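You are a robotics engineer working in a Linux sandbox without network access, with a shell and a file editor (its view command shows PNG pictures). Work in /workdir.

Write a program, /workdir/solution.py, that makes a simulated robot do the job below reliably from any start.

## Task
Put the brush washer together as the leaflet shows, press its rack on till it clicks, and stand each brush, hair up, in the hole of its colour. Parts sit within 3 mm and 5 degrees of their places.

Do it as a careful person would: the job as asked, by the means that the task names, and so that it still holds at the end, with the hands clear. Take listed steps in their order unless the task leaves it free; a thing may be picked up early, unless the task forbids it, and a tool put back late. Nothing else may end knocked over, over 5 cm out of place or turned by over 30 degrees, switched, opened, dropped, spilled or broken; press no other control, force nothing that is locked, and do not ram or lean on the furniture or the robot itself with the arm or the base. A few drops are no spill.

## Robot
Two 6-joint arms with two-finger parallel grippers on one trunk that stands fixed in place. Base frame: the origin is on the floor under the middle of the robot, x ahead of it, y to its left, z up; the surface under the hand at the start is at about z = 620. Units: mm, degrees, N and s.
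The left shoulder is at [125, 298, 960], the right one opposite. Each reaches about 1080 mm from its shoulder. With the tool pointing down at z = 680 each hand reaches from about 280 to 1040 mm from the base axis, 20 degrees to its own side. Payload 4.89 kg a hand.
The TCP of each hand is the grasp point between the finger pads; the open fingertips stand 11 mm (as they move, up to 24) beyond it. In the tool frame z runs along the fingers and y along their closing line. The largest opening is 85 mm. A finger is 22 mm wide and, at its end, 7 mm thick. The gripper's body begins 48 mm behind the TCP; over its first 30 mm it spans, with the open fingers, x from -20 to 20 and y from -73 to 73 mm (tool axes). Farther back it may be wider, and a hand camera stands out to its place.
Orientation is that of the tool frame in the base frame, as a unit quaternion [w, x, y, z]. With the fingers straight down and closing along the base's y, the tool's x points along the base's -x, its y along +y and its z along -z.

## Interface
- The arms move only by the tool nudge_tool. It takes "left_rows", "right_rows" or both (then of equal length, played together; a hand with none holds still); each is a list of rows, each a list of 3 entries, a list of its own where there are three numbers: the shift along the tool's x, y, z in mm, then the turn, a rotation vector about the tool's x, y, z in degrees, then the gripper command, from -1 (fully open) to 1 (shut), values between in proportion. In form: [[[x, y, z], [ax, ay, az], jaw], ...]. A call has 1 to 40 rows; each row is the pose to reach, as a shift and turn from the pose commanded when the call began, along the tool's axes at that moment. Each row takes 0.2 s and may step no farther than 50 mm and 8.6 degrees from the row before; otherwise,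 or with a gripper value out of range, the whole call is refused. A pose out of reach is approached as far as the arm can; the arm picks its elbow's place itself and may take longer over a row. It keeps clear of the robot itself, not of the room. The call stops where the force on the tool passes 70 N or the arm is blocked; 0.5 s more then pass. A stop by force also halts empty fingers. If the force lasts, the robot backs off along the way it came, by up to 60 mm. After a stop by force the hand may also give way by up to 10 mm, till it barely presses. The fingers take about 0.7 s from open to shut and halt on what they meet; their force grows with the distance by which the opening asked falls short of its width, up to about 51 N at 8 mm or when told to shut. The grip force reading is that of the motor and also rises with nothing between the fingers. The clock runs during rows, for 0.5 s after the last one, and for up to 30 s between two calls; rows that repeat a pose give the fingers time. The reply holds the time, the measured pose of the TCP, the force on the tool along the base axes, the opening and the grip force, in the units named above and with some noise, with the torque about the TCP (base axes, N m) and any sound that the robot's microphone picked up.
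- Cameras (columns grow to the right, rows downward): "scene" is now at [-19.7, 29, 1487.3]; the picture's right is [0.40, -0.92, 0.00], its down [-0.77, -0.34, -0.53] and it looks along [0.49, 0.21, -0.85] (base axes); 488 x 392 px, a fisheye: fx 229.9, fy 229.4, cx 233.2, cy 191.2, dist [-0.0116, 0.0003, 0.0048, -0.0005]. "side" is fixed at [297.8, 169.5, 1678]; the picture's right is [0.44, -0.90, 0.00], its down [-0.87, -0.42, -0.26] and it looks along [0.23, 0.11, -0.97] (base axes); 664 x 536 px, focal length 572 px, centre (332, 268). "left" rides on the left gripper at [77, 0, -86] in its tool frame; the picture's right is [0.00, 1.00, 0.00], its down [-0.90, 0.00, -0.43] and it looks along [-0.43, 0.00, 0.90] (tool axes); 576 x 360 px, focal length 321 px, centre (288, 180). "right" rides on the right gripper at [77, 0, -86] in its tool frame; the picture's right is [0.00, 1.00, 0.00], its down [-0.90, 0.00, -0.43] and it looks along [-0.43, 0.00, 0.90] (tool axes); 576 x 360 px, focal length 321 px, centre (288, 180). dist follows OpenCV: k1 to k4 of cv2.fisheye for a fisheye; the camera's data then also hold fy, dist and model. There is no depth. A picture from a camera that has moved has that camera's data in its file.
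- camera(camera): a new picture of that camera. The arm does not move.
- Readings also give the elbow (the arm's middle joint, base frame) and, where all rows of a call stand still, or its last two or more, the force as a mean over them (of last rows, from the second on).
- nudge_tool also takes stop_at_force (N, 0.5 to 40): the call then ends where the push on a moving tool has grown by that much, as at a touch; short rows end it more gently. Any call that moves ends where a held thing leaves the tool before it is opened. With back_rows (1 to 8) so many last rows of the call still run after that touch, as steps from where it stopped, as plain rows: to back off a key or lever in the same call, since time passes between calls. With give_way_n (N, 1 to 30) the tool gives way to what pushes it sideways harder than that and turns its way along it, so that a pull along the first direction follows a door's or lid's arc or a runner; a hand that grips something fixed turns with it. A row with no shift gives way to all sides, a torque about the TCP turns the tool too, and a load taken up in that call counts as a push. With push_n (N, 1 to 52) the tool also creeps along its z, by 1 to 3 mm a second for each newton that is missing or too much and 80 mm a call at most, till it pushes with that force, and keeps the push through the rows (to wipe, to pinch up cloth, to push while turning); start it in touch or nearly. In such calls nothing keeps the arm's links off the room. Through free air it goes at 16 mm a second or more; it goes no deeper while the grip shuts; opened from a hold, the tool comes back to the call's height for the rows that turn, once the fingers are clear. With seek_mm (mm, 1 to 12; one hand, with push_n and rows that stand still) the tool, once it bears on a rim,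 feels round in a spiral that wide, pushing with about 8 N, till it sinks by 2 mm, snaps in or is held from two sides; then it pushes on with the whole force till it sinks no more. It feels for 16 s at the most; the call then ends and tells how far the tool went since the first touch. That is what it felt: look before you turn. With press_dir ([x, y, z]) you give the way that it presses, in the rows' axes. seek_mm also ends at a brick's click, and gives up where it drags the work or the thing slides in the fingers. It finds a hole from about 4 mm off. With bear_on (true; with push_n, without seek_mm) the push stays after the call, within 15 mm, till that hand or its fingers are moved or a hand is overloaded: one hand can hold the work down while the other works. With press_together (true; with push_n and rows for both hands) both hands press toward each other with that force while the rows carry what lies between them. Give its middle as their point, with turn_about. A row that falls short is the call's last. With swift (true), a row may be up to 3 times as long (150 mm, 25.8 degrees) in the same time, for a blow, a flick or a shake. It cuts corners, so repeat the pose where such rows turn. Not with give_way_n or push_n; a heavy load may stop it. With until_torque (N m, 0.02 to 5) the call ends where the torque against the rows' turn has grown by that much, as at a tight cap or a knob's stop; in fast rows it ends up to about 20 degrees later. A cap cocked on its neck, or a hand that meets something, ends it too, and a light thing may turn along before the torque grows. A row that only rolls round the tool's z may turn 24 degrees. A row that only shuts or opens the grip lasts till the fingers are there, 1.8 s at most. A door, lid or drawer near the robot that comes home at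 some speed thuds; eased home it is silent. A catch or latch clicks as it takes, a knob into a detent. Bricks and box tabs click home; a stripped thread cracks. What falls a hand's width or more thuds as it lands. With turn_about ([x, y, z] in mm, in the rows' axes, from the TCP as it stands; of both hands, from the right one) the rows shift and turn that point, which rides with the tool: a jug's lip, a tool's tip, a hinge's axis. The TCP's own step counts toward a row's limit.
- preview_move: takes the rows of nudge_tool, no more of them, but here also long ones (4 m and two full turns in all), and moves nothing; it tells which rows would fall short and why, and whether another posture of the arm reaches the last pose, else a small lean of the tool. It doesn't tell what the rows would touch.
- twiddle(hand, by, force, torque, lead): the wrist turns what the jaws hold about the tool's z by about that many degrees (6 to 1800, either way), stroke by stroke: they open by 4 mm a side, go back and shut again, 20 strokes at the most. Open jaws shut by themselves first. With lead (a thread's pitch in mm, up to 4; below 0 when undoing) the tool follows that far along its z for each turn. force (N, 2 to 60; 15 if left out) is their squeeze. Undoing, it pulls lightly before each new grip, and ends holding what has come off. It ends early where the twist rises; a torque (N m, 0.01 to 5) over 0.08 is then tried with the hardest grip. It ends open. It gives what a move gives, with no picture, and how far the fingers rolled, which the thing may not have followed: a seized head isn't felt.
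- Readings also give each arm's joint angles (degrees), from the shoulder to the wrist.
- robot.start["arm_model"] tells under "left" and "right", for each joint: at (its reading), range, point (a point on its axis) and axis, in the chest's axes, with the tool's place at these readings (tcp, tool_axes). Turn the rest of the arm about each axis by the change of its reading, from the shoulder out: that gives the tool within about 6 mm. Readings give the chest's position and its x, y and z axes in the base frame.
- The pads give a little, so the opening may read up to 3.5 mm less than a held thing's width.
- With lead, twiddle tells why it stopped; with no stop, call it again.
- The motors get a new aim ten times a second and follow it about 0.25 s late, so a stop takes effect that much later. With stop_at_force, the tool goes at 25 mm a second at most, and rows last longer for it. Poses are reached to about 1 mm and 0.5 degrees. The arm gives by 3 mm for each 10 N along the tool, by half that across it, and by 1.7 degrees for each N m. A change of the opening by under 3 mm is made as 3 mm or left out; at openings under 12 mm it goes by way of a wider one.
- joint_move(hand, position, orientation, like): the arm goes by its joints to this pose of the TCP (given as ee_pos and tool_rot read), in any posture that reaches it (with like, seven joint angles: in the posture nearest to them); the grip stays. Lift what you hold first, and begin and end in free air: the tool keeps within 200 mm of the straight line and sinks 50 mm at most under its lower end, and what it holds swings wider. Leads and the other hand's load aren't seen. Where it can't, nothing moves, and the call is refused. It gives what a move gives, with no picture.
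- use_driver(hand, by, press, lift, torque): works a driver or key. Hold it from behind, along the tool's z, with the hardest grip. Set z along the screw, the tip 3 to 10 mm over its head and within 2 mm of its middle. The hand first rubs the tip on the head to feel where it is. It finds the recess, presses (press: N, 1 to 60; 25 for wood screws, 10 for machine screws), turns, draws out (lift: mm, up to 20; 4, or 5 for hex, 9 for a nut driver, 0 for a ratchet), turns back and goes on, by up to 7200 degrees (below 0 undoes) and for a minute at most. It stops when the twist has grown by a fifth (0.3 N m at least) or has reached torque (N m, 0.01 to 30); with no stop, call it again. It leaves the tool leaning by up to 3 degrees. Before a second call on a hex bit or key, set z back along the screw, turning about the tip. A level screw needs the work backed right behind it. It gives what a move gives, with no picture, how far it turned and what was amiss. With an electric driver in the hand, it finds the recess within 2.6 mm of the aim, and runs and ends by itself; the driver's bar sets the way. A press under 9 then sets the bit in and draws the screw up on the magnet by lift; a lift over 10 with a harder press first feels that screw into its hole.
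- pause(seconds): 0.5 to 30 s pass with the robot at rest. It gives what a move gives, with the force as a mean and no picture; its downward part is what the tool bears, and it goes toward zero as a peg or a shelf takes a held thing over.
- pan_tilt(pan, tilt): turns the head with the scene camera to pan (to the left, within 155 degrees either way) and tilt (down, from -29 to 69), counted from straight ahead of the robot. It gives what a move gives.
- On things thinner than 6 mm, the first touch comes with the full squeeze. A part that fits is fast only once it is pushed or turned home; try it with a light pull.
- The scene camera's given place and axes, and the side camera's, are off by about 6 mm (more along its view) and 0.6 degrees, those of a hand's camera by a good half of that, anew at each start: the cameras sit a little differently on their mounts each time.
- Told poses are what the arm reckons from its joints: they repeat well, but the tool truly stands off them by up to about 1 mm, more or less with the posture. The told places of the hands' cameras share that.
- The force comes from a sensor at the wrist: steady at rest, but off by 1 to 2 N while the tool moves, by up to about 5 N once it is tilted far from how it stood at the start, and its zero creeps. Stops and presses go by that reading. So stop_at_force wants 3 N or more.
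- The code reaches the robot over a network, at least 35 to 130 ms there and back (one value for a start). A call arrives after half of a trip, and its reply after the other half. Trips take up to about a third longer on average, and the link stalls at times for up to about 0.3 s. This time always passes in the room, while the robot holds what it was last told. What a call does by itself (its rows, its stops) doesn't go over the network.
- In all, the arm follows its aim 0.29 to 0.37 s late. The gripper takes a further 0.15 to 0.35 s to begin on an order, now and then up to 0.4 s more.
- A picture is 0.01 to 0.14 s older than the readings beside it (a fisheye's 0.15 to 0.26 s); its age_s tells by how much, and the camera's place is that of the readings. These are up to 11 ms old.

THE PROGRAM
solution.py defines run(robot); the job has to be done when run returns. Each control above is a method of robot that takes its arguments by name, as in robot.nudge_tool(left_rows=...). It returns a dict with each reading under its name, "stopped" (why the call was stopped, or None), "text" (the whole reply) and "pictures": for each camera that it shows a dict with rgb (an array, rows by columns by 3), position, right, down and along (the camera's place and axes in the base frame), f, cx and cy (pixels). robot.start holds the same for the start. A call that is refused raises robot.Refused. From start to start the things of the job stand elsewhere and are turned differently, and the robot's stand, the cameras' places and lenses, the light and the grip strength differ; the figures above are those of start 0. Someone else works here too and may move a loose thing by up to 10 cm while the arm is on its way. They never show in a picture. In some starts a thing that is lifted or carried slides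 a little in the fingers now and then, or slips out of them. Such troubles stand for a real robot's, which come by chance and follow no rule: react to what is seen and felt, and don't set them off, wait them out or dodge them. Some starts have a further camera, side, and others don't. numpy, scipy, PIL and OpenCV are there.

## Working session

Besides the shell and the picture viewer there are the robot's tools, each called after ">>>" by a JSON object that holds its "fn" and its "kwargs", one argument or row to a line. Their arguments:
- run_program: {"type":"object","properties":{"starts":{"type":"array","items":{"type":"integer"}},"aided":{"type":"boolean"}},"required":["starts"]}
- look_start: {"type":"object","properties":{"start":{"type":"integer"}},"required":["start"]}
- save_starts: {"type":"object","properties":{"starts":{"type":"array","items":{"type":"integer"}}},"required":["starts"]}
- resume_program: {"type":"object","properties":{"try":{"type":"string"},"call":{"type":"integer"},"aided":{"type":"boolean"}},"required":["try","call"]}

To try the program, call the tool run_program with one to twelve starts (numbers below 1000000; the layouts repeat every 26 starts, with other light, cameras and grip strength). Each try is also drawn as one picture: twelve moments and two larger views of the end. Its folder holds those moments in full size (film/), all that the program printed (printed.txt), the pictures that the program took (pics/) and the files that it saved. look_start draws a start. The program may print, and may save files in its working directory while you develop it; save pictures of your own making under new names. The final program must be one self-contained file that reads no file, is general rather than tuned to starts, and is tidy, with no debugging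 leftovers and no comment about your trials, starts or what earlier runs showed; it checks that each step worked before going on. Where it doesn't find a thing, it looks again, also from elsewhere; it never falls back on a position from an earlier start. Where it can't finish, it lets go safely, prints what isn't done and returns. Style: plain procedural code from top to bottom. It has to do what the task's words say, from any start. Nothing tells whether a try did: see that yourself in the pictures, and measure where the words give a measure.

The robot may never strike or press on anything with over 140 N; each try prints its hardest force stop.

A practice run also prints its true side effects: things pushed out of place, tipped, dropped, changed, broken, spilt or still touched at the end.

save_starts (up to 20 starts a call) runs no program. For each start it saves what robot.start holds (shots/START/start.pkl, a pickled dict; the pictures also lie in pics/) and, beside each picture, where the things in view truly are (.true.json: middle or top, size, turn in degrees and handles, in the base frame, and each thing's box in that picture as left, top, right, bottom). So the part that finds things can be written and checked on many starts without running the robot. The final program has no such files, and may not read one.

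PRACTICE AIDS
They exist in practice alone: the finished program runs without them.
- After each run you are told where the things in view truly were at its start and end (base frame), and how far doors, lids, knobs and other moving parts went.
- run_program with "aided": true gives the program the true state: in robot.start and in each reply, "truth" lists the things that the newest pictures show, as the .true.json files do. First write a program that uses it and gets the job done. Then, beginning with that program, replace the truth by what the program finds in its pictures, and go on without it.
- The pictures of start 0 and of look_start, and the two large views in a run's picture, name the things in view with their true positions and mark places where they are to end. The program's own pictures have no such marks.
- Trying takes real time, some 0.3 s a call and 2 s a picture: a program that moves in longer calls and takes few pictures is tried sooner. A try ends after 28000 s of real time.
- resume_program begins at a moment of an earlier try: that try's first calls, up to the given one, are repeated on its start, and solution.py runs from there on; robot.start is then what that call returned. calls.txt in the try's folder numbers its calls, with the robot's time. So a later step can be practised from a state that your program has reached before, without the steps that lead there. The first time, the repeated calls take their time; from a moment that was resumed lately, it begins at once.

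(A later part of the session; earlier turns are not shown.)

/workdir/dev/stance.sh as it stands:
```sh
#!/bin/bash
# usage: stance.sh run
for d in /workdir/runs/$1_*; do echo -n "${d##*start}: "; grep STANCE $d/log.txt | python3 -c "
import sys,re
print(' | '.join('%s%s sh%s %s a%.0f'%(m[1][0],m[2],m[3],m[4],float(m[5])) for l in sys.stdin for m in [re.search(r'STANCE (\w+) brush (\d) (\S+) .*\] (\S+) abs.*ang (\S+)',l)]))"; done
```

```bash
cd /workdir && sed -n 284,457p dev/p5_job.py
```

```text
def fetch(name, options):
    """Picks a part up in the first of these ways that the hand can get to. Gives that hand, or None."""
    for _, (hand, grip) in options:
        log('pick', name, hand, float(_), twist(grip.pose), grip.opening) #DEV
        if take(hand, name, grip):
            return hand
    return None


def post_watcher(hand, poses):
    """Has the other hand look at a held part from the side, clear of these tool poses. Gives the cameras to use."""
    name, flat = state.held[hand][0], np.cross(tool(hand)[:3, 1], [0, 0, 1])
    angles = [q for q in (solve(hand, T) for T in poses) if q is not None]
    keep_out = [np.concatenate(arm_balls(hand, q, width(hand) + ROOM_TO_LET_GO)) for q in angles]
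    points = np.r_[points_on(name), points_on(name) - [0, 0, 30]]
    seen = look([other(hand)], points, 270, 38, [flat, -flat], name, keep_out)
    return [hand, other(hand)] if seen else [hand]


def check_hold(hand, views):
    """Sees how a part lies between the fingers, where it can slide and turn. The hand's own view comes first.

    False if the part could not be made out.
    """
    name, H, frame = state.held[hand][0], inv(grip_of(hand).pose), views[0].holder
    result = best_fit(name, [frame @ H], views, (1.5, 0.4, 1.5, 0.3, 1, 0.3), frame)
    if result.share < 0.88 or name == 'rack' and ring_match(result.pose, views) < 0.5:
        down, farthest = -frame[2, :3] * [1, 0, 1], 96 if result.share < 0.6 else 48
        slid = [frame @ shift(*sag * down) @ turn(y=angle) @ H
                for sag in range(0, farthest + 1, 12) for angle in range(-30, 31, 15)]
        slid = [T for T in slid if gap_between(carry(T, part_balls(name)), carry(frame, PADS)) < 0]
        wide = best_fit(name, slid or [frame @ H], views, (6, 0.5, 6, 0.3, 6, 0.3), frame)
        result = wide if wide.merit > 1.1 * max(result.merit, 0) + 2.5 else result
    log('hold?', name, float(result.share), float(result.weight)) #DEV
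    if result.share < 0.6:
        return False
    T = right_way_round(name, result.pose, result.views)
    state.taken[hand] = inv(T) @ result.pose @ state.taken[hand]
    state.held[hand] = name, inv(result.views[0].holder) @ T
    log('hold', name, twist(state.held[hand][1] @ inv(H))) #DEV
    return True


def set_down(hand, T):
    """Lowers a held part to a resting pose until it touches, and lets go."""
    name = state.held[hand][0]

    def over(height):
        return shift(z=height) @ T @ inv(state.held[hand][1])

    make_room(hand)
    if not travel(hand, over(HOVER)):
        raise Trouble(f'the {name} could not be brought to a free place')
    rest()
    check_hold(hand, [snap(hand)])
    if not move(hand, over(HOVER)) and not move(hand, over(5), 5, stop_at_force=5):
        move(hand, over(-12), 0.7, stop_at_force=4)
    log('stood', twist(inv(T) @ tool(hand) @ state.held[hand][1])) #DEV
    let_go(hand)


def put_aside(hand):
    """Sets a held part down at a free place: as it can rest, or else as it is held, if need be from a little above.

    If no free place can be reached, it is lowered where it is until it touches.
    """
    name = state.held[hand][0]
    as_held, here = things(None)[name].copy(), centre(name, things(None)[name])
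    as_held[:3, 3] = 0
    for attitudes, drop in itertools.product((STANDS[name] + LIES.get(name, []), [as_held]), (0, 10, 25)):
        T = stand_planner(name, attitudes, lambda T: 0, drop)(hand, grip_of(hand))[1]
        if T is not None:
            return set_down(hand, T)
    if inset(here, TABLE) < 20:
        raise Trouble(f'there was no free place for the {name}')
    scene = (width(hand), None, surroundings(), arm_now(other(hand)))
    poses = line(state.aim[hand], shift(z=TABLE_TOP - here[2]) @ state.aim[hand], 2)
    poses = list(itertools.takewhile(lambda T: clearance(hand, solve(hand, T), *scene) > 0, poses))
    follow(hand, poses, stop_at_force=4)
    let_go(hand)


# ---------------------------------------------------------------- pushing a part to where it can be gripped

SHUT_FINGERS = SimpleNamespace(pose=DOWN @ shift(z=-fingertip(0)), width=0)   # as if they held a rod up to their tips
RUN_UP, LONGEST_PUSH = 6, 85


def pick_cost(name, T, stages):
    return next((cost for stage in stages for cost, _ in pick_options(name, T, *stage, 2)), np.inf)


def better_places(name):
    """Free, straight shifts that let a part be gripped, or else bring a far one nearer. The cheapest come first."""
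    T, bare, stages, found = state.places[name], surroundings(without=[name]), list(planners(name))[:2], []
    here = centre(name, T)

    def room(step):
        return gap_to_things(carry(shift(z=5) @ shift(*step) @ T, part_balls(name)), bare)

    least = min(room([0]) - 0.5, 2)
    for heading in range(0, 360, 15):
        steps = np.outer(range(5, 261, 5), (state.board @ turn(z=heading))[:3, 0])
        steps = list(itertools.takewhile(lambda step: room(step) > least and inset(here + step, TABLE) > 40, steps))
        for step in [steps[k] for k in {3, 6, 11, 19, 27, 35, 43, len(steps) - 1} if 2 < k < len(steps)]:
            cost, gain = pick_cost(name, shift(*step) @ T, stages), np.hypot(*here[:2]) - np.hypot(*(here + step)[:2])
            if cost == np.inf and gain > 50 and np.hypot(*here[:2]) > 750:
                cost = 2 * WORST - gain / 20
            over_edge = inset(here, BOARD[0]) > 0 and inset(here + step, BOARD[0]) < 12
            found.append((cost + np.linalg.norm(step) / 100 + 8 * over_edge, step))
    return sorted((entry for entry in found if entry[0] < np.inf), key=lambda entry: entry[0])


def way_back(balls, others, way):
    """How far balls that meet others have to go back along a way to be clear of them by the run-up."""
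    between = others[:, :3] - balls[:, None, :3]
    along = between @ way
    inside = (balls[:, 3:] + others[:, 3] + RUN_UP) ** 2 - (between ** 2).sum(-1) + along ** 2
    return (np.sqrt(inside[inside > 0]) - along[inside > 0]).max(initial=0)


def push_planner(name, goals):
    """Gives a function that tells the cost of a push with the end of a rod, the rod's first pose and the part's shift.

    The rod is a brush in some grip, or else the shut fingers. The scrub plate is pushed by its handle.
    """
    T, full, bare = state.places[name], surroundings(), surroundings(without=[name])
    goals = [(cost, step * min(LONGEST_PUSH / np.linalg.norm(step), 1)) for cost, step in goals[:12]]
    part, by_handle = carry(T, part_balls(name)), name == 'scrub plate' and T[2, 2] > 0.9
    aim = apply(T, [0, 26.4, 15]) if by_handle else np.r_[centre(name, T)[:2], part[:, 2].min() + 2]

    def best_push(hand, grip, rake=None):
        rod = part_balls(rake) if rake else carry(grip.pose, hand_balls(0)[hand_balls(0)[:, 2] > 0])
        options = []
        for heading, lean, roll in itertools.product(range(0, 360, 10), (0, 15, 30, 45, 60, 72, 80), range(0, 360, 45)):
            R = turn(z=heading) @ turn(y=lean) @ turn(z=roll)
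            R = shift(*aim - [0, 0, (apply(R, rod[:, :3])[:, 2] - rod[:, 3]).min()]) @ R
            for beyond in (50, 40, 30, 20) if by_handle else [0]:
                U = shift(*-beyond * R[:2, 2]) @ R
                if leaning(U @ grip.pose) < np.inf and solve(hand, U @ grip.pose) is not None:
                    options += [(cost + leaning(U @ grip.pose) - beyond / 10, (U, step)) for cost, step in goals
                                if abs(unit(step) @ R[:3, 2]) < (0.2 if by_handle else 0.55)]

        def first_pose(U, step):
            return shift(*-unit(step) * way_back(carry(U, rod), part, unit(step))) @ U

        def extra(option):
            start, way = first_pose(*option), option[1] + RUN_UP * unit(option[1])
            stations = [(shift(z=up) @ start, full) for up in (0, HOVER)]
            stations += [(shift(*way * k / 5) @ start, bare) for k in range(5, 0, -1)]
            if any(gap_to_things(carry(U, rod), world) < 0.5 for U, world in stations):
                return np.inf
            return tightness(hand, [(U @ grip.pose, grip.width, None, world) for U, world in stations])

        cost, option = next(cheapest(sorted(options, key=lambda entry: entry[0])[:4000], extra, 10), (np.inf, None))
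        return (cost, first_pose(*option), option[1]) if option else [cost]

    return best_push


def push(hand, name, start, step):
    """Lowers the shut fingers, or the brush that they hold, beside a part and pushes it along."""
    P, run_up = start @ (grip_of(hand) if state.held[hand] else SHUT_FINGERS).pose, RUN_UP * unit(step)
    log('push', hand, name, twist(inv(state.board) @ start), step) #DEV
    make_room(hand)
    set_fingers(hand, 0)
    if not travel(hand, shift(z=HOVER) @ P) or move(hand, P, 3, stop_at_force=5):
        raise Trouble(f'the {hand} hand could not get down beside the {name}')
    move(hand, shift(*run_up + step) @ P, 4, stop_at_force=5)
    state.places[name] = shift(*(tool(hand) - P)[:2, 3] - run_up[:2]) @ state.places[name]
    move(hand, shift(*-run_up) @ state.aim[hand], 4)
    move(hand, shift(z=HOVER + SAG) @ state.aim[hand], 5, stop_at_force=10)
```

```bash
cd /workdir && cat dev/p4_look.py; dev/stance.sh 045; grep STANCE runs/045_start409/log.txt; ls runs/045_start409 | tail -30
```

```text
from p3_see import *
# ---------------------------------------------------------------- looking

POOR_VIEWS = {'rack': [(0, 0, 1.5), (0.4, 0, 0), (-0.4, 0, 0)],
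              **dict.fromkeys(BRUSHES, [(0, 0, 1), (0, 0, -1)])}   # directions in which a look tells little


def cheapest(options, extra, patience=40):
    """Yields options, the cheapest first. Their extra cost is worked out for at most so many possible ones ahead."""
    waiting = []
    for n, (cost, option) in enumerate(sorted(options, key=lambda entry: entry[0]) + [(np.inf, None)]):
        while waiting and (waiting[0][0] <= cost or len(waiting) >= patience):
            yield heapq.heappop(waiting)[::2]
        total = np.inf if option is None else cost + extra(option)
        if total < np.inf:
            heapq.heappush(waiting, (total, n, option))


def strain(hand, q):
    """A cost that grows as a joint nears the end of its range."""
    return 3 / (np.abs(q - state.ranges[hand]).min() + 2)


def neighbour_of(hand):
    """Balls over the other arm as it will stand: where it is while it holds something, or else at home."""
    return arm_now(other(hand)) if state.held[other(hand)] else state.parked[other(hand)]


def make_room(hand):
    if not state.held[other(hand)]:
        go_home(other(hand))


def look(hands, points, distance, elevation, shun=(), name=None, keep_out=()):
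    """Takes a picture of some points with one of the hands, if possible not along the directions to shun.

    Gives None if there is no place to take it from.
    """
    target, world, solids = points.mean(0), surroundings(), screens(name)
    neighbours = {hand: neighbour_of(hand) for hand in hands}
    options = []
    for heading, steeper in itertools.product(range(0, 360, 15), (0, 14, -14, -26, 28)):
        gaze = shift(*target) @ turn(z=heading) @ turn(y=elevation + steeper - 90) @ DOWN
        alike = sum(max(side @ turn(z=heading)[:3, 0] + 0.3, 0) ** 2 for side in shun)
        for hand, farther in itertools.product(hands, (0, 60, 140, 220, 280, 340, 420)):
            T = gaze @ shift(z=-distance - farther) @ turn(y=AIM) @ shift(*-state.mounts[hand][:3, 3])
            q = solve(hand, T)
            if q is not None:
                cost = np.abs(q - joints(hand)).mean() / 40 + abs(steeper) / 20 + farther / 60 + 3 * alike
                options.append((cost + strain(hand, q) + (not is_home(other(hand))), (hand, T, q)))

    def hindrance(option):
        hand, T, q = option
        load, beside = state.held[hand], np.concatenate([neighbours[hand], *keep_out])
        if clearance(hand, q, width(hand) if load else OPEN, load, world, beside) < 22:
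            return np.inf
        arms = np.concatenate([neighbours[hand][neighbours[hand][:, 3] > 2], *arm_balls(hand, q, OPEN)[:3]])
        hidden = 1 - in_sight(points, (T @ state.mounts[hand])[:3, 3], solids, arms).mean()
        return 6 * hidden + 15 * hidden ** 2

    for _, (hand, T, _) in itertools.islice(cheapest(options, hindrance, 100), 6):
        make_room(hand)
        if travel(hand, T):
            set_fingers(hand, state.opening[hand] if state.held[hand] else OPEN)
            rest()
            log('look', hand, name, round(np.linalg.norm((T @ state.mounts[hand])[:3, 3] - target))) #DEV
            return snap(hand)
    return None


def headings(views, target):
    return [unit((target - eye(view)[:3, 3]) * [1, 1, 0]) for view in views]


def points_on(name):
    """Some points of a part where it now is, spread around its middle."""
    T, points = things(None)[name], part_balls(name)[:, :3]
    points = apply(T, points[::len(points) // 25 + 1])
    return points - points.mean(0) + centre(name, T)


def look_at(hands, name, earlier=(), distance=240, elevation=60, shun=()):
    """Takes a picture of a part, from another side than the earlier ones."""
    points = points_on(name)
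    view = look(hands, points, distance, elevation, [*headings(earlier, points.mean(0)), *shun], name)
    if view is None:
        raise Trouble(f'there was no place from which to see the {name}')
    return view


def move_washer(change):
    """Notes a change in the pose of the basin. What has been fitted to it goes along."""
    for name in ['basin'] + state.done:
        state.places[name] = change @ state.places[name]


def refit_washer(name, views):
    """Notes where the washer stands by one of its parts in the first view. Gives the views shifted to agree on that."""
    result = fit(name, state.places[name], views, (3, 3, 1, 0.2, 0.2, 1), slack=2.5)
    log('washer', name, float(result.share), float(result.weight)) #DEV
    if result.share < 0.6:
        state.washer_lost = True
        raise Trouble(f'the {name} was not where it had been')
    back = views[0].holder @ inv(result.views[0].holder)
    move_washer(back @ result.pose @ inv(state.places[name]))
    for view in result.views:
        view.holder = back @ view.holder
    return result.views


def find_board():
    """Finds the table with the head's camera, turning the head until it shows."""
    view = view_of('scene', state.robot.start['pictures']['scene'])
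    for pan in (0, 40, -40, 80, -80, None):
        state.board, quality = scan_for_board(view)
        log('board', twist(state.board), float(quality)) #DEV
        if quality > 0.45:
            return view
        if pan is not None:
            note(state.robot.pan_tilt(pan=pan, tilt=55))
            rest(1)
            view = snap('scene')
    raise Trouble('the table with the basin was not found')


def find_basin(hands):
    """Looks for the basin, with what has been fitted to it, about where it was last seen."""
    def fit_at(T):
        move_washer(T @ inv(state.places['basin']))
        return fit('basin', T, views[-1:], (12, 12, 4, 1, 1, 4))

    last, views = state.places['basin'], []
    for distance in (400, 400, 480, 480):
        views.append(look_at(hands, 'basin', views, distance, elevation=72))
        washer = {name: state.places.pop(name) for name in ['basin'] + state.done}
        guesses = [shift(*T[:2, 3] - last[:2, 3]) @ last @ turn(z=yaw) @ shift(x=back)
                   for overlap, T in search('basin', views[-1], UPRIGHT) if overlap > 0.45
                   for yaw in (0, (twist(inv(last) @ T)[5] + 90) % 180 - 90) for back in (0, -20)]
        state.places.update(washer)
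        result = fit_at(max(map(fit_at, guesses + [last]), key=lambda result: result.merit).pose)
        state.washer_lost = result.share < 0.78 or result.weight < 60
        log('basin', len(guesses), float(result.share), float(result.weight), twist(result.pose)) #DEV
        found = last if state.washer_lost else shift(z=last[2, 3] - result.pose[2, 3]) @ level(result.pose)
        move_washer(found @ inv(state.places['basin']))
        if not state.washer_lost:
            return
    raise Trouble('the basin was not found')


def calibrate(hand, doubt):
    """Works out how a hand's camera sits on its mount, from pictures of the basin taken from several sides.

    The doubt tells by about how many mm the basin's place may be off.
    """
    views, told = [], state.mounts[hand]
    for _ in range(6):
        views.append(look_at([hand], 'basin', views, distance=280, elevation=68))
        if len(views) >= 3:
            spread = np.array([1, 1, 0.4, 0.04, 0.04, 0.3]) * doubt
            rough = fit('basin', state.places['basin'], views, spread, calibrate=True)
            result = fit('basin', rough.pose, views, spread / 2, calibrate=True)
            if result.share > 0.7:
                move_washer(result.pose @ inv(state.places['basin']))
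                return views
            state.mounts[hand] = told
    raise Trouble(f'the pictures of the {hand} camera did not agree')


def survey(names):
    """Looks over the table, patch by patch and from changing sides, until these parts have been seen."""
    patches = [(0, 300), (0, -300), (150, -330), (150, 330), (-90, 300), (-90, -300), (0, 0), (170, 0)]
    for name in set(names) & set(state.last_seen) - set(things(None)):
        here = tuple(apply(inv(state.board), state.last_seen[name])[:2])
        patches = sorted(patches + [here], key=lambda patch: np.hypot(*np.subtract(patch, here)))
    views, state.searching = {patch: [] for patch in patches}, True
    for x, y in patches * 2:
        missing = [name for name in STEPS if name not in things(None)]
        if not set(missing) & set(names):
            break
        points = apply(state.board, lattice(np.array([box(x - 90, x + 90, y - 130, y + 130, 90, 90)]), 3)[0])
        view = look(HANDS, points, 400, 72, headings(views[x, y], points.mean(0)))
        if view:
            views[x, y].append(view)
            spot(missing, view)
    state.searching = False


def inspect(name):
    """Looks closely at a part from two sides or more, to know its pose and which way round it lies."""
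    views = []
    for _ in range(7):
        if name not in state.places:
            survey([name])
        if name not in state.places:
            break
        T, hands = state.places[name], [views[0].camera] if views else HANDS
        shun, standing = [T[:3, :3] @ side for side in POOR_VIEWS.get(name, [])], name in BRUSHES and T[2, 2] > 0.8
        views.append(look_at(hands, name, views, elevation=38 if standing else 60, shun=shun))
        recheck([loose for loose in STEPS if loose not in state.done + [name]], views[-1])
        result = best_fit(name, lookalikes(name, T), views, LOOSE)
        if result.share < 0.85:
            result = max(filter(None, (result, fit_anyhow(name, views))), key=lambda result: result.merit)
        log('inspect', name, len(views), float(result.share), twist(inv(state.board) @ result.pose)) #DEV
        state.places[name] = unrolled(result.pose) if name in BRUSHES else result.pose
        if result.share < (0.65 if views[1:] else 0.5):
            forget(name)
            views = []
        elif len(views) > (2 if result.share < 0.8 or name == 'rack' and ring_match(result.pose, views) < 1.5 else 1):
            return
    raise Trouble(f'the {name} could not be made out')


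def get_bearings():
    """Finds the table, a place for each arm to wait, the true mounts of the cameras, the leaflet and the parts."""
    scene = find_board()
    state.places['basin'] = state.board
    find_basin(['right'])
    state.board = level(state.places['basin'])
    for hand in ('right', 'left'):
        choose_home(hand)
        go_home(hand)
    log('homes', *state.homes.values(), state.ranges['left'][1]) #DEV
    near, far = sorted(HANDS, key=lambda hand: (state.backward[hand] or state.ranges[hand][1, 1] <= 0,
                                                apart(state.shoulders[hand], state.board)[0]))
    views = calibrate(near, 5) + calibrate(far, 0.5)
    state.board = level(state.places['basin'])
    front = look(HANDS, apply(state.board, [[210, y, 30] for y in (-200, 0, 200)]), 480, 55)
    state.leaflet = scan_for_leaflet([view for view in (scene, front, *views) if view])[0]
    log('leaflet', twist(inv(state.board) @ state.leaflet)) #DEV
    survey(STEPS)
390: r0 sh0.97 2.67 a60 | y0 sh1.00 1.05 a60 | g0 sh0.96 3.21 a60 | r0 sh0.97 2.52 a60 | y0 sh1.00 0.85 a60 | g0 sh0.97 1.15 a60 | r0 sh0.97 2.20 a60 | y0 sh1.00 0.83 a60 | g0 sh0.96 0.72 a60
393: r0 sh0.96 0.49 a60 | y0 sh1.00 1.09 a60 | g0 sh0.98 3.56 a60 | r0 sh0.96 0.37 a60 | y0 sh1.00 0.67 a60 | g0 sh0.98 2.51 a60 | r0 sh0.96 0.42 a60 | y0 sh1.00 0.68 a60 | g0 sh0.98 2.61 a60 | r0 sh0.97 0.31 a60 | y0 sh1.00 0.76 a60 | g0 sh0.98 3.29 a60 | r0 sh0.97 0.46 a60 | y0 sh1.00 0.63 a60 | g0 sh0.98 0.81 a60
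398: r0 sh0.96 0.43 a60 | y0 sh1.00 3.10 a60 | g0 sh0.94 4.50 a60 | r0 sh0.96 0.58 a60 | y0 sh1.00 3.57 a60 | g0 sh1.00 0.85 a60 | r0 sh0.96 0.59 a60 | y0 sh1.00 1.15 a60 | g0 sh0.98 0.90 a60
406: r0 sh0.96 0.78 a105 | y0 sh1.00 0.76 a105 | g0 sh0.98 1.22 a105
407: r0 sh0.96 1.30 a105 | y0 sh1.00 2.42 a105 | g0 sh0.95 2.77 a105 | r0 sh0.96 1.53 a75 | y0 sh1.00 2.41 a75 | g0 sh0.91 2.86 a75 | r0 sh0.97 1.59 a75 | y0 sh0.97 2.11 a75 | g0 sh0.92 1.18 a75
409: r0 sh0.80 1.70 a105 | y0 sh0.78 0.65 a105 | g0 sh0.97 2.04 a105
1384.0 c475 STANCE red brush 0 0.80 [ 1.67 -0.29] 1.70 abs 20 ang 104.52
1384.0 c475 STANCE yellow brush 0 0.78 [0.45 0.48] 0.65 abs 22 ang 104.52
1384.0 c475 STANCE green brush 0 0.97 [2.01 0.34] 2.04 abs 25 ang 104.52
f318.jpg
f319.jpg
f320.jpg
f321.jpg
f322.jpg
f323.jpg
f324.jpg
f325.jpg
f326.jpg
f327.jpg
f328.jpg
f329.jpg
f330.jpg
f331.jpg
f332.jpg
f333.jpg
f334.jpg
f335.jpg
f336.jpg
f337.jpg
f338.jpg
f339.jpg
f340.jpg
f341.jpg
film
film.png
log.txt
pics
printed.txt
solution.py
```

```bash
cd /workdir && cat dev/p3_see.py
```

```text
from p2_arm import *
# ---------------------------------------------------------------- pictures

HUES = {'grey': [(0, 0)], 'wood': [(0.155, -0.21)], 'red': [(0.9, -0.12), (0.6, -0.05)], 'yellow': [(0.21, -1.1)],
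        'blue': [(-0.3, 0.42), (-0.13, 0.22)], 'teal': [(-0.8, -0.03), (-0.36, 0)],
        'green': [(-0.55, -0.5), (-0.32, -0.3)]}   # the log of red and of blue over green, in light and in shade
LOOSE, WIDE = (5, 5, 6, 4, 4, 5), (6, 6, 9, 9, 9, 7)   # how far a pose may be off, in mm and degrees
TILTS = [turn(y=pitch) @ turn(x=roll) for pitch in (0, -25, 25) for roll in range(-90, 270, 20)]
AIM = 18   # the middle of what the fingers leave free of a picture lies this far off the tool's z


def told_eye(picture):
    T = shift(*picture['position'])
    T[:3, :3] = Rotation.from_matrix(np.c_[picture['right'], picture['down'], picture['along']]).as_matrix()
    return T


def colour_cast(camera, hues):
    """The tint that best lays grey and wood on the two commonest hues in all of a camera's pictures."""
    counts = np.histogram2d(*hues.T, bins=120, range=[[-0.6, 0.6]] * 2)[0]
    state.hue_counts[camera] = state.hue_counts.get(camera, 0) + counts
    common = np.log(cv2.GaussianBlur(state.hue_counts[camera], (0, 0), 3) + 1)
    tints = np.array(list(itertools.product(np.arange(-0.2, 0.21, 0.01), repeat=2)))
    scores = sum(sample(common, (tints + HUES[colour])[:, ::-1] * 100 + 59.5) for colour in ('grey', 'wood'))
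    return tints[np.argmax(scores - 25 * (tints ** 2).sum(1))]


def view_of(camera, picture):
    """A picture as a pinhole would see it, with the colour of each pixel and the robot as it stood."""
    rgb = picture['rgb']
    lens = np.array([[picture['f'], 0, picture['cx'] - 0.5], [0, picture.get('fy', picture['f']), picture['cy'] - 0.5],
                     [0, 0, 1]])
    if 'dist' in picture:
        model = cv2.fisheye if picture.get('model') == 'fisheye' else cv2
        straight = np.array([[picture['f'], 0, 400], [0, picture['f'], 300], [0, 0, 1]])
        maps = model.initUndistortRectifyMap(lens, picture['dist'], np.eye(3), straight, (800, 600), cv2.CV_32FC1)
        rgb, lens = cv2.remap(rgb, *maps, cv2.INTER_LINEAR), straight
    rgb = cv2.GaussianBlur(rgb.astype(np.float32), (0, 0), 0.6)
    view = SimpleNamespace(camera=camera, holder=tool(camera) if camera in HANDS else told_eye(picture), lens=lens,
                           rgb=rgb, size=np.array(rgb.shape[1::-1]))
    arms = np.concatenate([arm_now(hand, loaded=False) for hand in HANDS])
    view.arms = arms[np.linalg.norm(arms[:, :3] - eye(view)[:3, 3], axis=1) > arms[:, 3] + 25]
    view.robot = robot_mask(view)
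    logs = np.log(cv2.GaussianBlur(rgb, (0, 0), 0.6) + 8)
    hue = logs[..., ::2] - logs[..., 1:2]
    hue -= colour_cast(camera, hue[(rgb.min(-1) > 30) & (rgb.max(-1) < 240) & (view.robot == 0)])
    view.hue = hue
    misses = [np.min([((hue - np.float32(h)) ** 2).sum(-1) for h in shades], axis=0) for shades in HUES.values()]
    nearest = np.argmin(misses, axis=0)
    view.colour = {name: np.uint8(nearest == k) for k, name in enumerate(HUES)}
    view.likeness = {name: view.colour[colour] for name, colour in COLOURS.items()}
    warmth = hue @ HUES['wood'][0] / np.sum(np.square(HUES['wood']))
    grey = np.maximum(1 - view.colour['wood'], np.clip(3.4 - 4 * warmth, 0, 1))   # in the shade it takes on wood's hue
    view.likeness.update(rack=grey, basin=grey, comb=grey * (view.colour['grey'] | view.colour['wood']))
    view.likeness['yellow brush'] = np.clip(-0.6 - 2 * hue[..., 1], 0, 1) * (hue[..., 0] > 0)   # it pales in a sheen
    return view


def snap(camera):
    return view_of(camera, state.robot.camera(camera=camera)['pictures'][camera])


def eye(view):
    return view.holder @ state.mounts.get(view.camera, np.eye(4))


def project(view, points):
    p = apply(inv(eye(view)), points) @ view.lens.T
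    return p[..., :2] / np.maximum(p[..., 2:], 1)


def on_plane(view, pixels, height):
    """Where the rays of these pixels meet a level plane."""
    C = eye(view)
    rays = (np.asarray(pixels) - view.lens[:2, 2]) / view.lens.diagonal()[:2] @ C[:3, :2].T + C[:3, 2]
    return C[:3, 3] + rays * (height - C[2, 3]) / np.minimum(rays[..., 2:], -1e-3)


def sample(image, pixels):
    flat = pixels.reshape(len(pixels), -1, 2).astype(np.float32)
    how = cv2.INTER_CUBIC if image.ndim == 3 else cv2.INTER_LINEAR
    return cv2.remap(image.astype(np.float32), flat, None, how).reshape(pixels.shape[:-1] + image.shape[2:])


def silhouette(view, groups):
    """The pixels that convex bodies cover, each given by points."""
    mask = np.zeros(view.rgb.shape[:2], np.uint8)
    for pixels, depth in zip(project(view, groups), apply(inv(eye(view)), groups)[..., 2]):
        if (depth > 10).any():
            cv2.fillConvexPoly(mask, cv2.convexHull(np.int32(pixels[depth > 10] * 8)), 1, shift=3)
    return mask


def robot_mask(view):
    around = unit(lattice(np.array([box(-1, 1, -1, 1, -1, 1)]), 4))
    arms = view.arms[:, None, :3] + (view.arms[:, 3, None, None] + 5) * around
    return silhouette(view, arms) | silhouette(view, apply(state.chest, lattice(TRUNK[:1], 9)))


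def things(without):
    """The name and pose of each part that has been seen, whether it is held or not."""
    held = {load[0]: tool(hand) @ load[1] for hand, load in state.held.items() if load}
    return {name: T for name, T in {**state.places, **held}.items() if name != without}


def screens(without):
    """The boxes that can hide a part."""
    solids = [(T, SHAPES[name]) for name, T in things(without).items()]
    return solids + [(state.chest, TRUNK[:1])] + (leaflet_solids() if state.leaflet is not None else [])


def in_sight(points, origin, solids, balls=np.zeros((0, 4)), slack=3.0):
    """Which points can be seen from the origin. What lies within the slack of a point does not hide it."""
    rays, lengths = unit(origin - points), np.linalg.norm(origin - points, axis=1)[:, None]
    along = rays @ (balls[:, :3] - origin).T
    missed = ((balls[:, :3] - origin) ** 2).sum(1) - along ** 2 > (balls[:, 3] + 1) ** 2
    free = (missed | (along > 0) | (-along > lengths)).all(1)
    for T, boxes in solids:
        steps = (rays @ T[:3, :3] + 1e-9)[:, None, None]
        reach = (boxes + [[0.03], [-0.03]] - apply(inv(T), points)[:, None, None]) / steps
        enter, leave = reach.min(2).max(-1), reach.max(2).min(-1)
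        free &= ~((leave > np.maximum(enter, slack)) & (enter < lengths)).any(1)
    return free


# ---------------------------------------------------------------- fitting a part's edges to pictures

def edge_clues(name, T, view, reach):
    """For each edge in sight: its place, its pull per mm, its weight, and the steps in the picture beside it."""
    C = eye(view)
    pieces = apply(T, edges(name, apply(inv(T), C[:3, 3])))
    ends = project(view, pieces)
    keep = (apply(inv(C), pieces)[..., 2].min(1) > 20) & ((ends > 3) & (ends < view.size - 4)).all((1, 2))
    pieces = pieces[keep & (np.linalg.norm(ends[:, 1] - ends[:, 0], axis=1) > 2.5)]
    probes = (np.array([[0.85, 0.15], [0.15, 0.85]]) @ pieces).reshape(-1, 3)
    seen = in_sight(probes, C[:3, 3], screens(name), view.arms)
    if name not in BRUSHES:
        seen &= in_sight(probes, C[:3, 3], [(T, SHAPES[name])], slack=0)
    pieces = pieces[seen.reshape(-1, 2).all(1)]
    if len(pieces) < 3:
        return None
    ends, places = project(view, pieces), pieces.mean(1)
    mid, span = ends.mean(1), ends[:, 1] - ends[:, 0]
    normal = unit(span[:, ::-1] * [-1, 1])
    across = np.arange(-reach - 2, reach + 2.1, 0.5)
    spots = (mid[:, None, None] + span[:, None, None] * np.linspace(-0.35, 0.35, 5)[:, None, None]
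             + normal[:, None, None] * across[:, None])
    profile, coloured = sample(view.rgb, spots).mean(1), sample(view.likeness[name], spots).mean(1)
    slope = np.linalg.norm(profile[:, 2:] - profile[:, :-2], axis=-1)
    before, here, after = slope[:, 2:-4], slope[:, 3:-3], slope[:, 4:-2]
    noise = 2 + 0.025 * profile[:, 4:-4].mean(-1)
    strength = (here >= before) * (here >= after) * here ** 2 / (here ** 2 + noise ** 2)
    cover = silhouette(view, apply(T, lumps(name)))
    for side, share in ((-2, coloured[:, :-8]), (2, coloured[:, 8:])):
        inside = sample(cover, mid + side * normal)[:, None]
        strength *= inside * (0.15 + 0.85 * share) + (1 - inside) * (1 - 0.5 * share)
    offsets = across[4:-4] + np.clip(0.25 * (before - after) / np.minimum(before - 2 * here + after, -1e-6), -0.3, 0.3)
    best = np.argsort(-strength, axis=1)[:, :2 + int(reach) // 5]
    local = apply(inv(C), places)
    pull = np.c_[normal, -(normal * local[:, :2]).sum(1) / local[:, 2]] * view.lens[0, 0] / local[:, 2:] @ C[:3, :3].T
    weights = np.clip(np.linalg.norm(span, axis=1) / 14, 0.4, 1)
    return places, pull, weights, np.take_along_axis(offsets, best, 1), np.take_along_axis(strength, best, 1)


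def leverage(frame, places, pull):
    """How many pixels each edge moves for each mm and each degree of a motion in this frame."""
    pull = pull @ frame[:3, :3]
    return np.c_[pull, np.radians(np.cross(apply(inv(frame), places), pull))]


def likeliest(J, weights, offsets, strengths, mean, spread, blur, starts):
    """The motion that lays most edges on steps in the picture, sought from several starts with a shrinking blur."""
    x = np.r_[np.zeros((1, len(mean))), state.random.normal(mean, spread, (starts, len(mean)))]
    for sigma in np.geomspace(blur, 0.6, 7):
        shares = strengths * np.exp(-0.5 * ((offsets - (x @ J.T)[..., None]) / sigma) ** 2)
        total = shares.sum(-1) + 0.08
        scale = weights / total / sigma ** 2
        normal = (scale * shares.sum(-1))[:, None] * J.T @ J + np.diag(spread ** -2.0)
        x = np.linalg.solve(normal, ((scale * (shares * offsets).sum(-1)) @ J + mean / spread ** 2)[..., None])[..., 0]
    return x[np.argmax(np.log(total) @ weights - 0.5 * (((x - mean) / spread) ** 2).sum(1))]


def fit(name, T, views, spread, frame=None, calibrate=False, slack=0.4):
    """Fits a part's pose to pictures. The spread tells how far it may be off, along and about the frame's axes.

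    Gives the pose, the views shifted to agree on it, the share of the edges that were found and their weight.
    The slack tells how far the views after the first may be shifted. It can refine the camera's mount too.
    """
    frame = level(T @ shift(*middle(name))) if frame is None else frame
    spread = np.r_[spread, np.repeat([2.5, 0.4] if calibrate else [1e-3, 1e-3], 3),
                   np.repeat([0.3 if views[1:] else 1e-3] + [slack] * len(views[1:]), 3)]
    x, first, hand = np.zeros(len(spread)), T, views[0].camera
    mount, views = state.mounts[hand], [SimpleNamespace(**vars(view)) for view in views]
    holders = [view.holder for view in views]
    nearest = min(np.linalg.norm(eye(view)[:3, 3] - centre(name, T)) for view in views)
    doubt = (spread[:3].max() + spread[3:6].max() + spread[6]) * views[0].lens[0, 0] / nearest
    for reach, starts in ((int(np.clip(2 * doubt, 4, 30)), 40), (int(np.clip(doubt / 2, 3, 8)), 8), (3, 0), (2, 0)):
        rows = []
        for k, view in enumerate(views):
            clues = edge_clues(name, T, view, reach)
            if clues:
                own = np.kron(np.eye(len(views))[k], -clues[1])
                J = np.c_[leverage(frame @ pose(x[:6]), *clues[:2]), -leverage(eye(view), *clues[:2]), own]
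                rows.append((J, *clues[2:]))
        if not rows:
            return SimpleNamespace(pose=first, views=views, share=0.0, weight=0.0, merit=0.0)
        J, weights, offsets, strengths = map(np.concatenate, zip(*rows))
        step = likeliest(J, weights, offsets, strengths, -x, spread, max(reach / 5, 0.8), starts)
        x += step
        T = frame @ pose(x[:6]) @ inv(frame) @ first
        state.mounts[hand] = mount @ pose(x[6:12] * calibrate)
        for view, holder, error in zip(views, holders, x[12:].reshape(-1, 3)):
            view.holder = shift(*error) @ holder
    hits = (np.minimum(strengths / 0.3, 1) * (np.abs(offsets - (J @ step)[:, None]) < 1)).max(1)
    show(name, T, views, hits @ weights / weights.sum(), weights.sum(), x) #DEV
    return SimpleNamespace(pose=T, views=views, share=hits @ weights / weights.sum(), weight=weights.sum(),
                           merit=(hits - 0.5) @ weights)


# ---------------------------------------------------------------- finding things in pictures

def marks(boxes, count, colour, weight):
    """Points that should show a colour, or, with a weight below zero, should not."""
    return np.unique(lattice(np.array(boxes), count).reshape(-1, 3), axis=0), colour, weight


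def scan(views, expected, frame, span):
    """The level pose near a frame at which the points of a thing best show their colours, and how well (0 to 1)."""
    terms = [(view, points, weight, cv2.GaussianBlur((2.0 * view.colour[colour] - 1) * (1 - view.robot), (0, 0), 1.5))
             for view in views for points, colour, weight in expected]
    tries = state.random.uniform(-1, 1, (8000, 3)) * span
    for narrow in (0.08, 0.04, 0.02, 0.01, 0.005):
        cos, sin = np.cos(np.radians(tries[:, 2:])), np.sin(np.radians(tries[:, 2:]))
        scores = 0
        for view, points, weight, image in terms:
            x, y, z = points.T
            moved = np.stack([tries[:, :1] + cos * x - sin * y, tries[:, 1:2] + sin * x + cos * y, z + 0 * cos], -1)
            scores += weight * sample(image, project(view, apply(frame, moved))).mean(1)
        best = tries[np.argsort(-scores)[:30]]
        tries = np.r_[best, state.random.normal(np.repeat(best, 20, axis=0), narrow * np.array(span))]
    quality = scores.max() / sum(abs(weight) for _, _, weight in expected)
    return frame @ shift(*best[0, :2]) @ turn(z=best[0, 2]), quality


def scan_for_board(view):
    """A grey basin on a wooden table, with no wood to the table's sides."""
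    top, sides = -BOARD_THICKNESS, (-1, 1)
    expected = [marks([box(-100, 42, -100, 100, 20, 68)], 4, 'grey', 2),
                marks([box(-195, 495, s * 400, s * 492, top, top) for s in sides], 4, 'wood', 2),
                marks([box(-90, 10, s * 135, s * 160, 40, 40) for s in sides], 3, 'wood', 1),
                marks([box(-195, -115, -120, 120, 0, 0), box(130, 170, -120, 120, 0, 0)], 4, 'wood', 1),
                marks([box(-100, 495, s * 508, s * 550, top, top) for s in sides], 4, 'wood', -2)]
    return scan([view], expected, shift(550, 0, TABLE_TOP + BOARD_THICKNESS), (400, 700, 80))


def scan_for_leaflet(views):
    """A grey sheet that leans back, with wood before it and beside it."""
    lean, half = np.degrees(np.arctan2(LEAFLET_DEPTH / 2, LEAFLET_HEIGHT)), LEAFLET_WIDTH / 2
    face = shift(x=-LEAFLET_DEPTH / 2) @ turn(y=lean)
    expected = [marks([box(0, 0, 4 - half, half - 4, 3, 12), box(0, 0, 4 - half, half - 4, 30, 110)], 5, 'grey', 2),
                marks([box(0, 0, s * (half + 4), s * (half + 20), 0, 110) for s in (-1, 1)], 3, 'wood', 1),
                marks([box(-12, -3, -half, half, 0, 0)], 5, 'wood', 1)]
    expected = [(apply(face, points), colour, weight) for points, colour, weight in expected]
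    return scan(views, expected, state.board @ shift(300, 0, -BOARD_THICKNESS), (80, 220, 20))


def patches_of(name, view):
    """The pixels where a part could show, and the numbered patches of its colour among them."""
    covered, grey = view.robot.copy(), COLOURS[name] == 'grey'
    for T, boxes in screens(name):
        if grey or boxes is not SHAPES['basin']:
            covered |= silhouette(view, apply(T, lattice(boxes, 9 if boxes.max() > 200 else 2)))
    ground = apply(inv(state.board), on_plane(view, np.dstack(np.meshgrid(*map(np.arange, view.size))), TABLE_TOP))
    margin = -6 if grey else 100
    on_table = ((ground[..., :2] > TABLE[0, :2] - margin) & (ground[..., :2] < TABLE[1, :2] + margin)).all(-1)
    free = np.uint8(on_table) * (1 - cv2.dilate(covered, np.ones((5, 5))))
    coloured = 1 - view.colour['wood'] if name == 'basin' else view.colour[COLOURS[name]]
    coloured = cv2.morphologyEx(coloured * free, cv2.MORPH_OPEN, np.ones((3, 3)))
    return free, cv2.connectedComponents(coloured)[1]


def slide_onto(name, T, view, free, patch, span):
    """Shifts a pose over the table to where its silhouette overlaps a patch most. Gives the overlap too."""
    cover = silhouette(view, apply(T, lumps(name)))
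    u, v, w, h = cv2.boundingRect(cover)
    if w * h == 0:
        return 0.0, T
    window = (w + 2 * span, h + 2 * span), (u + (w - 1) / 2, v + (h - 1) / 2)
    both, shown = (cv2.matchTemplate(cv2.getRectSubPix(layer, *window), np.float32(cover[v:v + h, u:u + w]),
                                     cv2.TM_CCORR) for layer in (patch, free))
    _, overlap, _, offset = cv2.minMaxLoc(both / (0.7 * shown + 0.3 * cover.sum() + patch.sum() - both))
    here = centre(name, T)
    return overlap, shift(*on_plane(view, project(view, here) + offset - span, here[2]) - here) @ T


def search(name, view, attitudes):
    """Poses on the board whose silhouette fits a patch of the part's colour, each with its overlap, the best first."""
    free, labels = patches_of(name, view)
    labels[[0, -1]], labels[:, [0, -1]], free[[0, -1]], free[:, [0, -1]] = 0, 0, 0, 0
    areas, free, found = np.bincount(labels.ravel()), np.float32(free), []
    floor = shift(z=state.board[2, 3] + (RAIL_HEIGHT / 2 if name in BRUSHES else -2))
    poses = [floor @ turn(z=yaw) @ T for T in [resting(name, A) for A in attitudes] for yaw in range(0, 360, 10)]
    for k in [k for k in 1 + np.argsort(-areas[1:])[:4] if areas[k] > 150]:
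        patch, pixel = np.float32(labels == k), np.argwhere(labels == k).mean(0)[::-1]
        placed = [shift(*on_plane(view, pixel, centre(name, T)[2])[:2]) @ T for T in poses]
        ranked = sorted((slide_onto(name, T, view, free, patch, 30) for T in placed), key=lambda entry: -entry[0])
        for n, (_, T) in enumerate(ranked[:8 + len(attitudes) // 2]):
            if all(apart(T, U)[1] > 25 for _, U in ranked[:n]):
                about = shift(*centre(name, T))
                found.append(max((slide_onto(name, about @ turn(z=yaw) @ inv(about) @ T, view, free, patch, 20)
                                  for yaw in range(-8, 9, 2)), key=lambda entry: entry[0]))
    return sorted(found, key=lambda entry: -entry[0])


def tumbled(name, views):
    """Poses of any tilt that suit the last view, each raised along its line of sight to suit the other views."""
    def coloured(T):
        covers = [(silhouette(view, apply(T, lumps(name))), view.colour[COLOURS[name]]) for view in views[:-1]]
        return sum((cover & colour).sum() / (cover.sum() + 1) for cover, colour in covers)

    poses = []
    for _, T in search(name, views[-1], RESTS[name] + TILTS[:18 if name in BRUSHES else None])[:14]:
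        ray = eye(views[-1])[:3, 3] - centre(name, T)
        poses.append(max((shift(*ray * rise / ray[2]) @ T for rise in (6, 0, *range(12, 85, 6))), key=coloured))
    return poses


def shown_share(name, T, view):
    """The share of a part's outline box that is in the picture and that nothing known covers."""
    pixels = project(view, apply(T, lumps(name).reshape(-1, 3)))
    cover = silhouette(view, apply(T, lumps(name)))
    in_frame = ((pixels > -12) & (pixels < view.size + 12)).all()
    return in_frame * (cover * patches_of(name, view)[0]).sum() / max(cover.sum(), 1)


def ring_match(T, views):
    """How many of the rack's rings show their colour where this pose puts them, less those that do not."""
    total = 0.0
    for view, (colour, x) in itertools.product(views, RINGS.items()):
        points, origin = apply(T, circle([x, 0, RACK_TOP + 0.1], 9)[:, 0]), eye(view)[:3, 3]
        pixels = project(view, points)
        seen = in_sight(points, origin, screens('rack'), view.arms) & ((pixels > 0) & (pixels < view.size)).all(1)
        if unit(origin - points[0]) @ T[:3, 2] > 0.2:
            red, blue = sample(view.hue, pixels).T
            signs = {'red': [red + blue / 2 - 0.1], 'yellow': [red, -blue - 0.3], 'green': [-red - 0.03, -blue - 0.1]}
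            total += np.mean(seen * (np.clip(np.min(signs[colour], axis=0) / 0.1, 0, 1.3) - 0.3))
    return total


def lookalikes(name, T):
    """The pose, and the half turns of it that may be mistaken for it."""
    halves = {'long divider': 'z', 'scrub plate': 'z', 'rack': 'xyz', 'comb': '', 'short divider': '', 'basin': ''}
    about = shift(z=HANDLE[-1, 0] / 2) if name in BRUSHES else shift(*middle(name) * [0, 0, 1])
    return [T] + [T @ about @ turn(**{axis: 180}) @ inv(about) for axis in halves.get(name, 'y')]


def right_way_round(name, T, views):
    """The pose as it is, or for the rack that half turn of it which its rings show."""
    return max(lookalikes(name, T), key=lambda U: ring_match(U, views)) if name == 'rack' else T


def best_fit(name, poses, views, spread, frame=None):
    fits = [fit(name, T, views, spread, frame) for T in poses]
    if name == 'rack':
        for result in fits:
            result.merit += 10 * ring_match(result.pose, views)
    return max(fits, key=lambda result: result.merit)


def fit_anyhow(name, views):
    """Fits a part that may lie in any way. None if nothing in the pictures looks like it."""
    poses = tumbled(name, views)
    return best_fit(name, lookalikes(name, best_fit(name, poses, views, WIDE).pose), views, LOOSE) if poses else None


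def spot(names, view):
    """Notes the places of those of the parts that a picture shows nearly whole."""
    found = [(overlap, name, T) for name in names for overlap, T in search(name, view, RESTS[name]) if overlap > 0.55]
    log('spot', [(name[:3], round(overlap, 2)) for overlap, name, _ in found]) #DEV
    for overlap, name, T in sorted(found, key=lambda entry: -entry[0]):
        if name not in state.places and shown_share(name, T, view) > 0.7:
            rivals = [U for rival, same, U in found if same == name and rival > overlap - 0.08
                      and np.linalg.norm(centre(name, U) - centre(name, T)) < 45]
            result = best_fit(name, rivals, [view], LOOSE)
            if result.share > 0.55:
                state.places[name] = result.pose
    for name in names:
        result = fit_anyhow(name, [view]) if name in state.last_seen and name not in state.places else None
        if result and result.share > 0.65 and shown_share(name, result.pose, view) > 0.4:
            state.places[name] = result.pose


def forget(name):
    """Notes that a part is not where it was thought to be."""
    state.last_seen[name] = centre(name, state.places.pop(name))


def recheck(names, view):
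    """Looks anew for those of the parts that a picture should show well and does not."""
    shown = [name for name in names if name in state.places and shown_share(name, state.places[name], view) > 0.8]
    moved = [name for name in shown if fit(name, state.places[name], [view], (2, 2, 2, 1, 1, 1)).share < 0.5]
    for name in moved:
        forget(name)
    spot(moved, view)
```

```bash
cd /workdir && tail -25 runs/045_start409/log.txt; cat dev/p0_dev.py; cat dev/off.py | head -80
```

```text
1384.0 c475 STANCE green brush 0 0.97 [2.01 0.34] 2.04 abs 25 ang 104.52
1391.1 c476 nudge left 30 {} off 0.60 0.20 [0.1 0.4 1. ] 85.00 [ -39.  -14.  134.  120.   90. -114.] 
1392.1 c477 look left basin 380
1392.1 c478 snap left cpu 246.97
1392.1 c478   fit 329 basin 1 share 0.96 w 155 x [ 0.73  0.88 -0.67  0.05 -0.28 -0.17] at [415.31 488.64 628.5    0.3   -0.58  44.99]
1392.1 c478 washer basin 0.96 154.88
1392.1 c478   fit 330 long divider 1 share 0.95 w 34 x [ 1.07 -0.1   0.15 -0.55  0.49 -0.16] at [394.45 467.88 633.43   0.34  -0.19  45.07]
1392.1 c478   fit 331 short divider 1 share 0.99 w 18 x [-0.31 -0.5  -0.03 -0.8  -0.04 -0.18] at [431.41 430.67 633.54  -0.12  -0.36 134.64]
1392.1 c478   fit 332 scrub plate 1 share 0.94 w 37 x [ 1.04  0.29  1.58  0.17  0.04 -0.01] at [355.61 507.   635.42   0.83  -0.1   44.96]
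1392.1 c478   fit 333 comb 1 share 0.88 w 50 x [-0.05  0.17 -0.42  1.5  -0.17 -0.02] at [ 362.49  498.86  686.34    0.6     0.07 -135.01]
1392.1 c478   fit 334 rack 1 share 1.00 w 42 x [-0.34 -0.26  1.39  0.05  0.16  0.06] at [473.99 547.88 637.62   0.73  -0.07 -44.95]
1392.1 c478   fit 335 red brush 1 share 0.33 w 3 x [ 0.08 -0.25  0.02  0.19 -0.02  0.  ] at [439.72 585.03 640.65   0.03  -0.76  44.96]
1392.1 c478   fit 336 yellow brush 1 share 0.50 w 7 x [-1.97 -1.19  0.08  0.16 -1.6  -0.03] at [474.05 549.06 638.67   1.88  -1.36  44.98]
1392.1 c478   fit 337 green brush 1 share 0.59 w 6 x [ 0.52 -0.1   0.03  0.1  -0.06  0.  ] at [511.73 511.76 641.31  -0.08   0.27  44.99]
1392.1 c478 over [('lon', 0.95, 34), ('sho', 0.99, 18), ('scr', 0.94, 37), ('com', 0.88, 50), ('rac', 1.0, 42), ('red', 0.33, 3), ('yel', 0.5, 7), ('gre', 0.59, 6)]
1400.5 c479 nudge left 36 {} off 0.80 0.20 [0.2 0.6 0.6] 85.00 [-36. -22. 139. 116.  90. -21.] 
1401.6 c480 look left basin 380
1401.6 c481 snap left cpu 247.49
1401.6 c481   fit 338 basin 1 share 0.97 w 143 x [-0.69 -0.18 -0.65 -0.08  0.28 -0.06] at [414.87 487.87 627.85   0.11  -0.35  44.93]
1401.6 c481 washer basin 0.97 143.05
1401.6 c481   fit 339 red brush 1 share 0.88 w 8 x [ 0.64 -0.32  0.17  0.75  0.05  0.  ] at [439.1  585.21 639.65   0.33  -0.23  44.9 ]
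1401.6 c481   fit 340 yellow brush 1 share 0.95 w 7 x [-1.26 -3.94 -0.05  1.83 -0.79 -0.02] at [473.16 547.88 637.52   2.96   0.3   44.91]
1401.6 c481   fit 341 green brush 1 share 0.94 w 8 x [ 0.36 -0.52  0.23  0.25  0.   -0.01] at [511.27 510.65 640.53  -0.15   0.62  44.92]
1401.6 c481 over [('red', 0.88, 8), ('yel', 0.95, 7), ('gre', 0.94, 8)]
1406.3 c482 nudge left 19 {} off 1.80 0.60 [0.9 0.1 1. ] 85.00 [-88.  10. 110. 120.  90. -88.] 
import time as _time
DEV = {'n': 0, 't0': _time.time(), 'pics': True, 'dir': '.'}
def log(*a):
    import numpy as np
    def f(x):
        if isinstance(x, np.ndarray): return np.array2string(np.round(x, 2), max_line_width=200, suppress_small=True)
        if isinstance(x, float): return '%.2f' % x
        return str(x)
    with open(DEV['dir'] + '/log.txt', 'a') as o:
        o.write('%6.1f c%d ' % (state.reading.get('clock', 0), DEV.get('calls', 0)) + ' '.join(map(f, a)) + '\n')
def remarks():
    keys = ('clock', 'left_', 'right_', 'chest', 'head', 'left joints allow', 'right joints allow')
    return ' | '.join(l for l in state.reading['text'].split('\n') if l.strip() and not l.startswith(keys))
def overlay(name, T, view, s=1.5):
    im = cv2.resize((255 * (np.clip(view.rgb[:, :, ::-1], 0, 255) / 255.) ** .7).astype(np.uint8), None, fx=s, fy=s, interpolation=cv2.INTER_CUBIC)
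    C = eye(view)
    pieces = apply(T, edges(name, apply(inv(T), C[:3, 3])))
    ok = in_sight(pieces.mean(1), C[:3, 3], screens(name), view.arms) & (apply(inv(C), pieces)[..., 2].min(1) > 20)
    if name not in BRUSHES: ok &= in_sight(pieces.mean(1), C[:3, 3], [(T, SHAPES[name])], slack=0)
    for p, q in project(view, pieces[ok]):
        p, q = p * .75 + q * .25, p * .25 + q * .75
        cv2.line(im, tuple((((p + .5) * s - .5) * 16).astype(int).tolist()), tuple((((q + .5) * s - .5) * 16).astype(int).tolist()), (255, 0, 255), 1, cv2.LINE_AA, 4)
    return cv2.rotate(im, cv2.ROTATE_180)
def show(name, T, views, share, weight, x):
    DEV['n'] += 1
    log('  fit', DEV['n'], name, len(views), 'share', float(share), 'w', round(weight), 'x', x[:6], 'at', twist(T), *(['mount', x[6:12]] if abs(x[6]) > .01 else []))
    if DEV['pics']:
        cv2.imwrite(DEV['dir'] + '/f%03d.jpg' % DEV['n'], np.concatenate([overlay(name, T, v) for v in views[-2:]], 1), [1, 85])
class counted:
    def __init__(self, robot): self.r = robot
    def __getattr__(self, k):
        v = getattr(self.r, k)
        if k in ('start', 'Refused'): return v
        def call(**kw):
            DEV['calls'] = DEV.get('calls', 0) + 1
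            out = v(**kw)
            if k == 'camera' and DEV['pics']:
                import pickle
                pic = out['pictures'][kw['camera']]
                keep = {a: b for a, b in vars(state).items() if a != 'robot'}
                keep['reading'] = {a: b for a, b in state.reading.items() if a != 'pictures'}
                pickle.dump((kw['camera'], pic, keep), open('c%03d.pkl' % DEV['calls'], 'wb'))
                log('snap', kw['camera'], 'cpu', _time.process_time())
            return out
        return call
"""offline harness: from off import *"""
import sys,os,pickle,json,glob,time,subprocess
sys.path.insert(0,'/workdir/dev'); sys.path.insert(0,'/tmp')
subprocess.run(['/workdir/dev/build.sh','dev','p5_job.py','/tmp/sol.py'],stdout=subprocess.DEVNULL)
from sol import *
import sol
from mont import mont
np.set_printoptions(precision=2,suppress=True,linewidth=200)
os.makedirs('/tmp/off',exist_ok=True); DEV['dir']='/tmp/off'
for f in glob.glob('/tmp/off/*'): os.remove(f)
def boot(s):
    d=pickle.load(open(f'/workdir/shots/{s}/start.pkl','rb'))
    begin(SimpleNamespace(start=d))
    return d
def truth(s):
    o={}
    for k in (s%26,s):
        for f in glob.glob(f'/workdir/shots/{k}/pics/*.true.json'):
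            for t in json.load(open(f))['things']: o[t['name']]=t
    return o
def load(f):
    d=pickle.load(open(f,'rb')); state.reading=d['r']
    h=min(HANDS,key=lambda h:np.linalg.norm(np.array(d['r'][h+'_ee_pos'])-d['pic']['position']))
    return view_of(h,d['pic'])
ALL=list(range(26))+list(range(1001,1021))
def true_board(s):
    t=truth(s)
    if 'brush basin' in t: b=t['brush basin']; return shift(*b['centre'][:2],629)@turn(z=b['yaw']+90)
    b=t['stippling brush']; return shift(*b['centre'][:2],629)@turn(z=b['yaw']+90)@shift(33,209,0)
TRUE={'basin':'brush basin','comb':'wiper comb','rack':'brush rack','red brush':'flat wash brush','yellow brush':'stippling brush','green brush':'pointed brush'}
def recall(run,c):
    cam,pic,keep=pickle.load(open(f'/workdir/runs/{run}/c{c:03d}.pkl','rb'))
    vars(state).update(keep); return view_of(cam,pic)
PAL={'grey':(200,200,200),'wood':(120,160,200),'red':(0,0,255),'yellow':(0,255,255),'blue':(255,0,0),'teal':(128,128,0),'green':(0,255,0)}
def masks(v):
    im=sum(v.colour[k][...,None]*np.uint8(c) for k,c in PAL.items()); im[v.robot>0]//=2
    return np.concatenate([cv2.rotate(np.uint8(255*(np.clip(v.rgb[:,:,::-1],0,255)/255)**.7),1),cv2.rotate(im,1)],1)
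```

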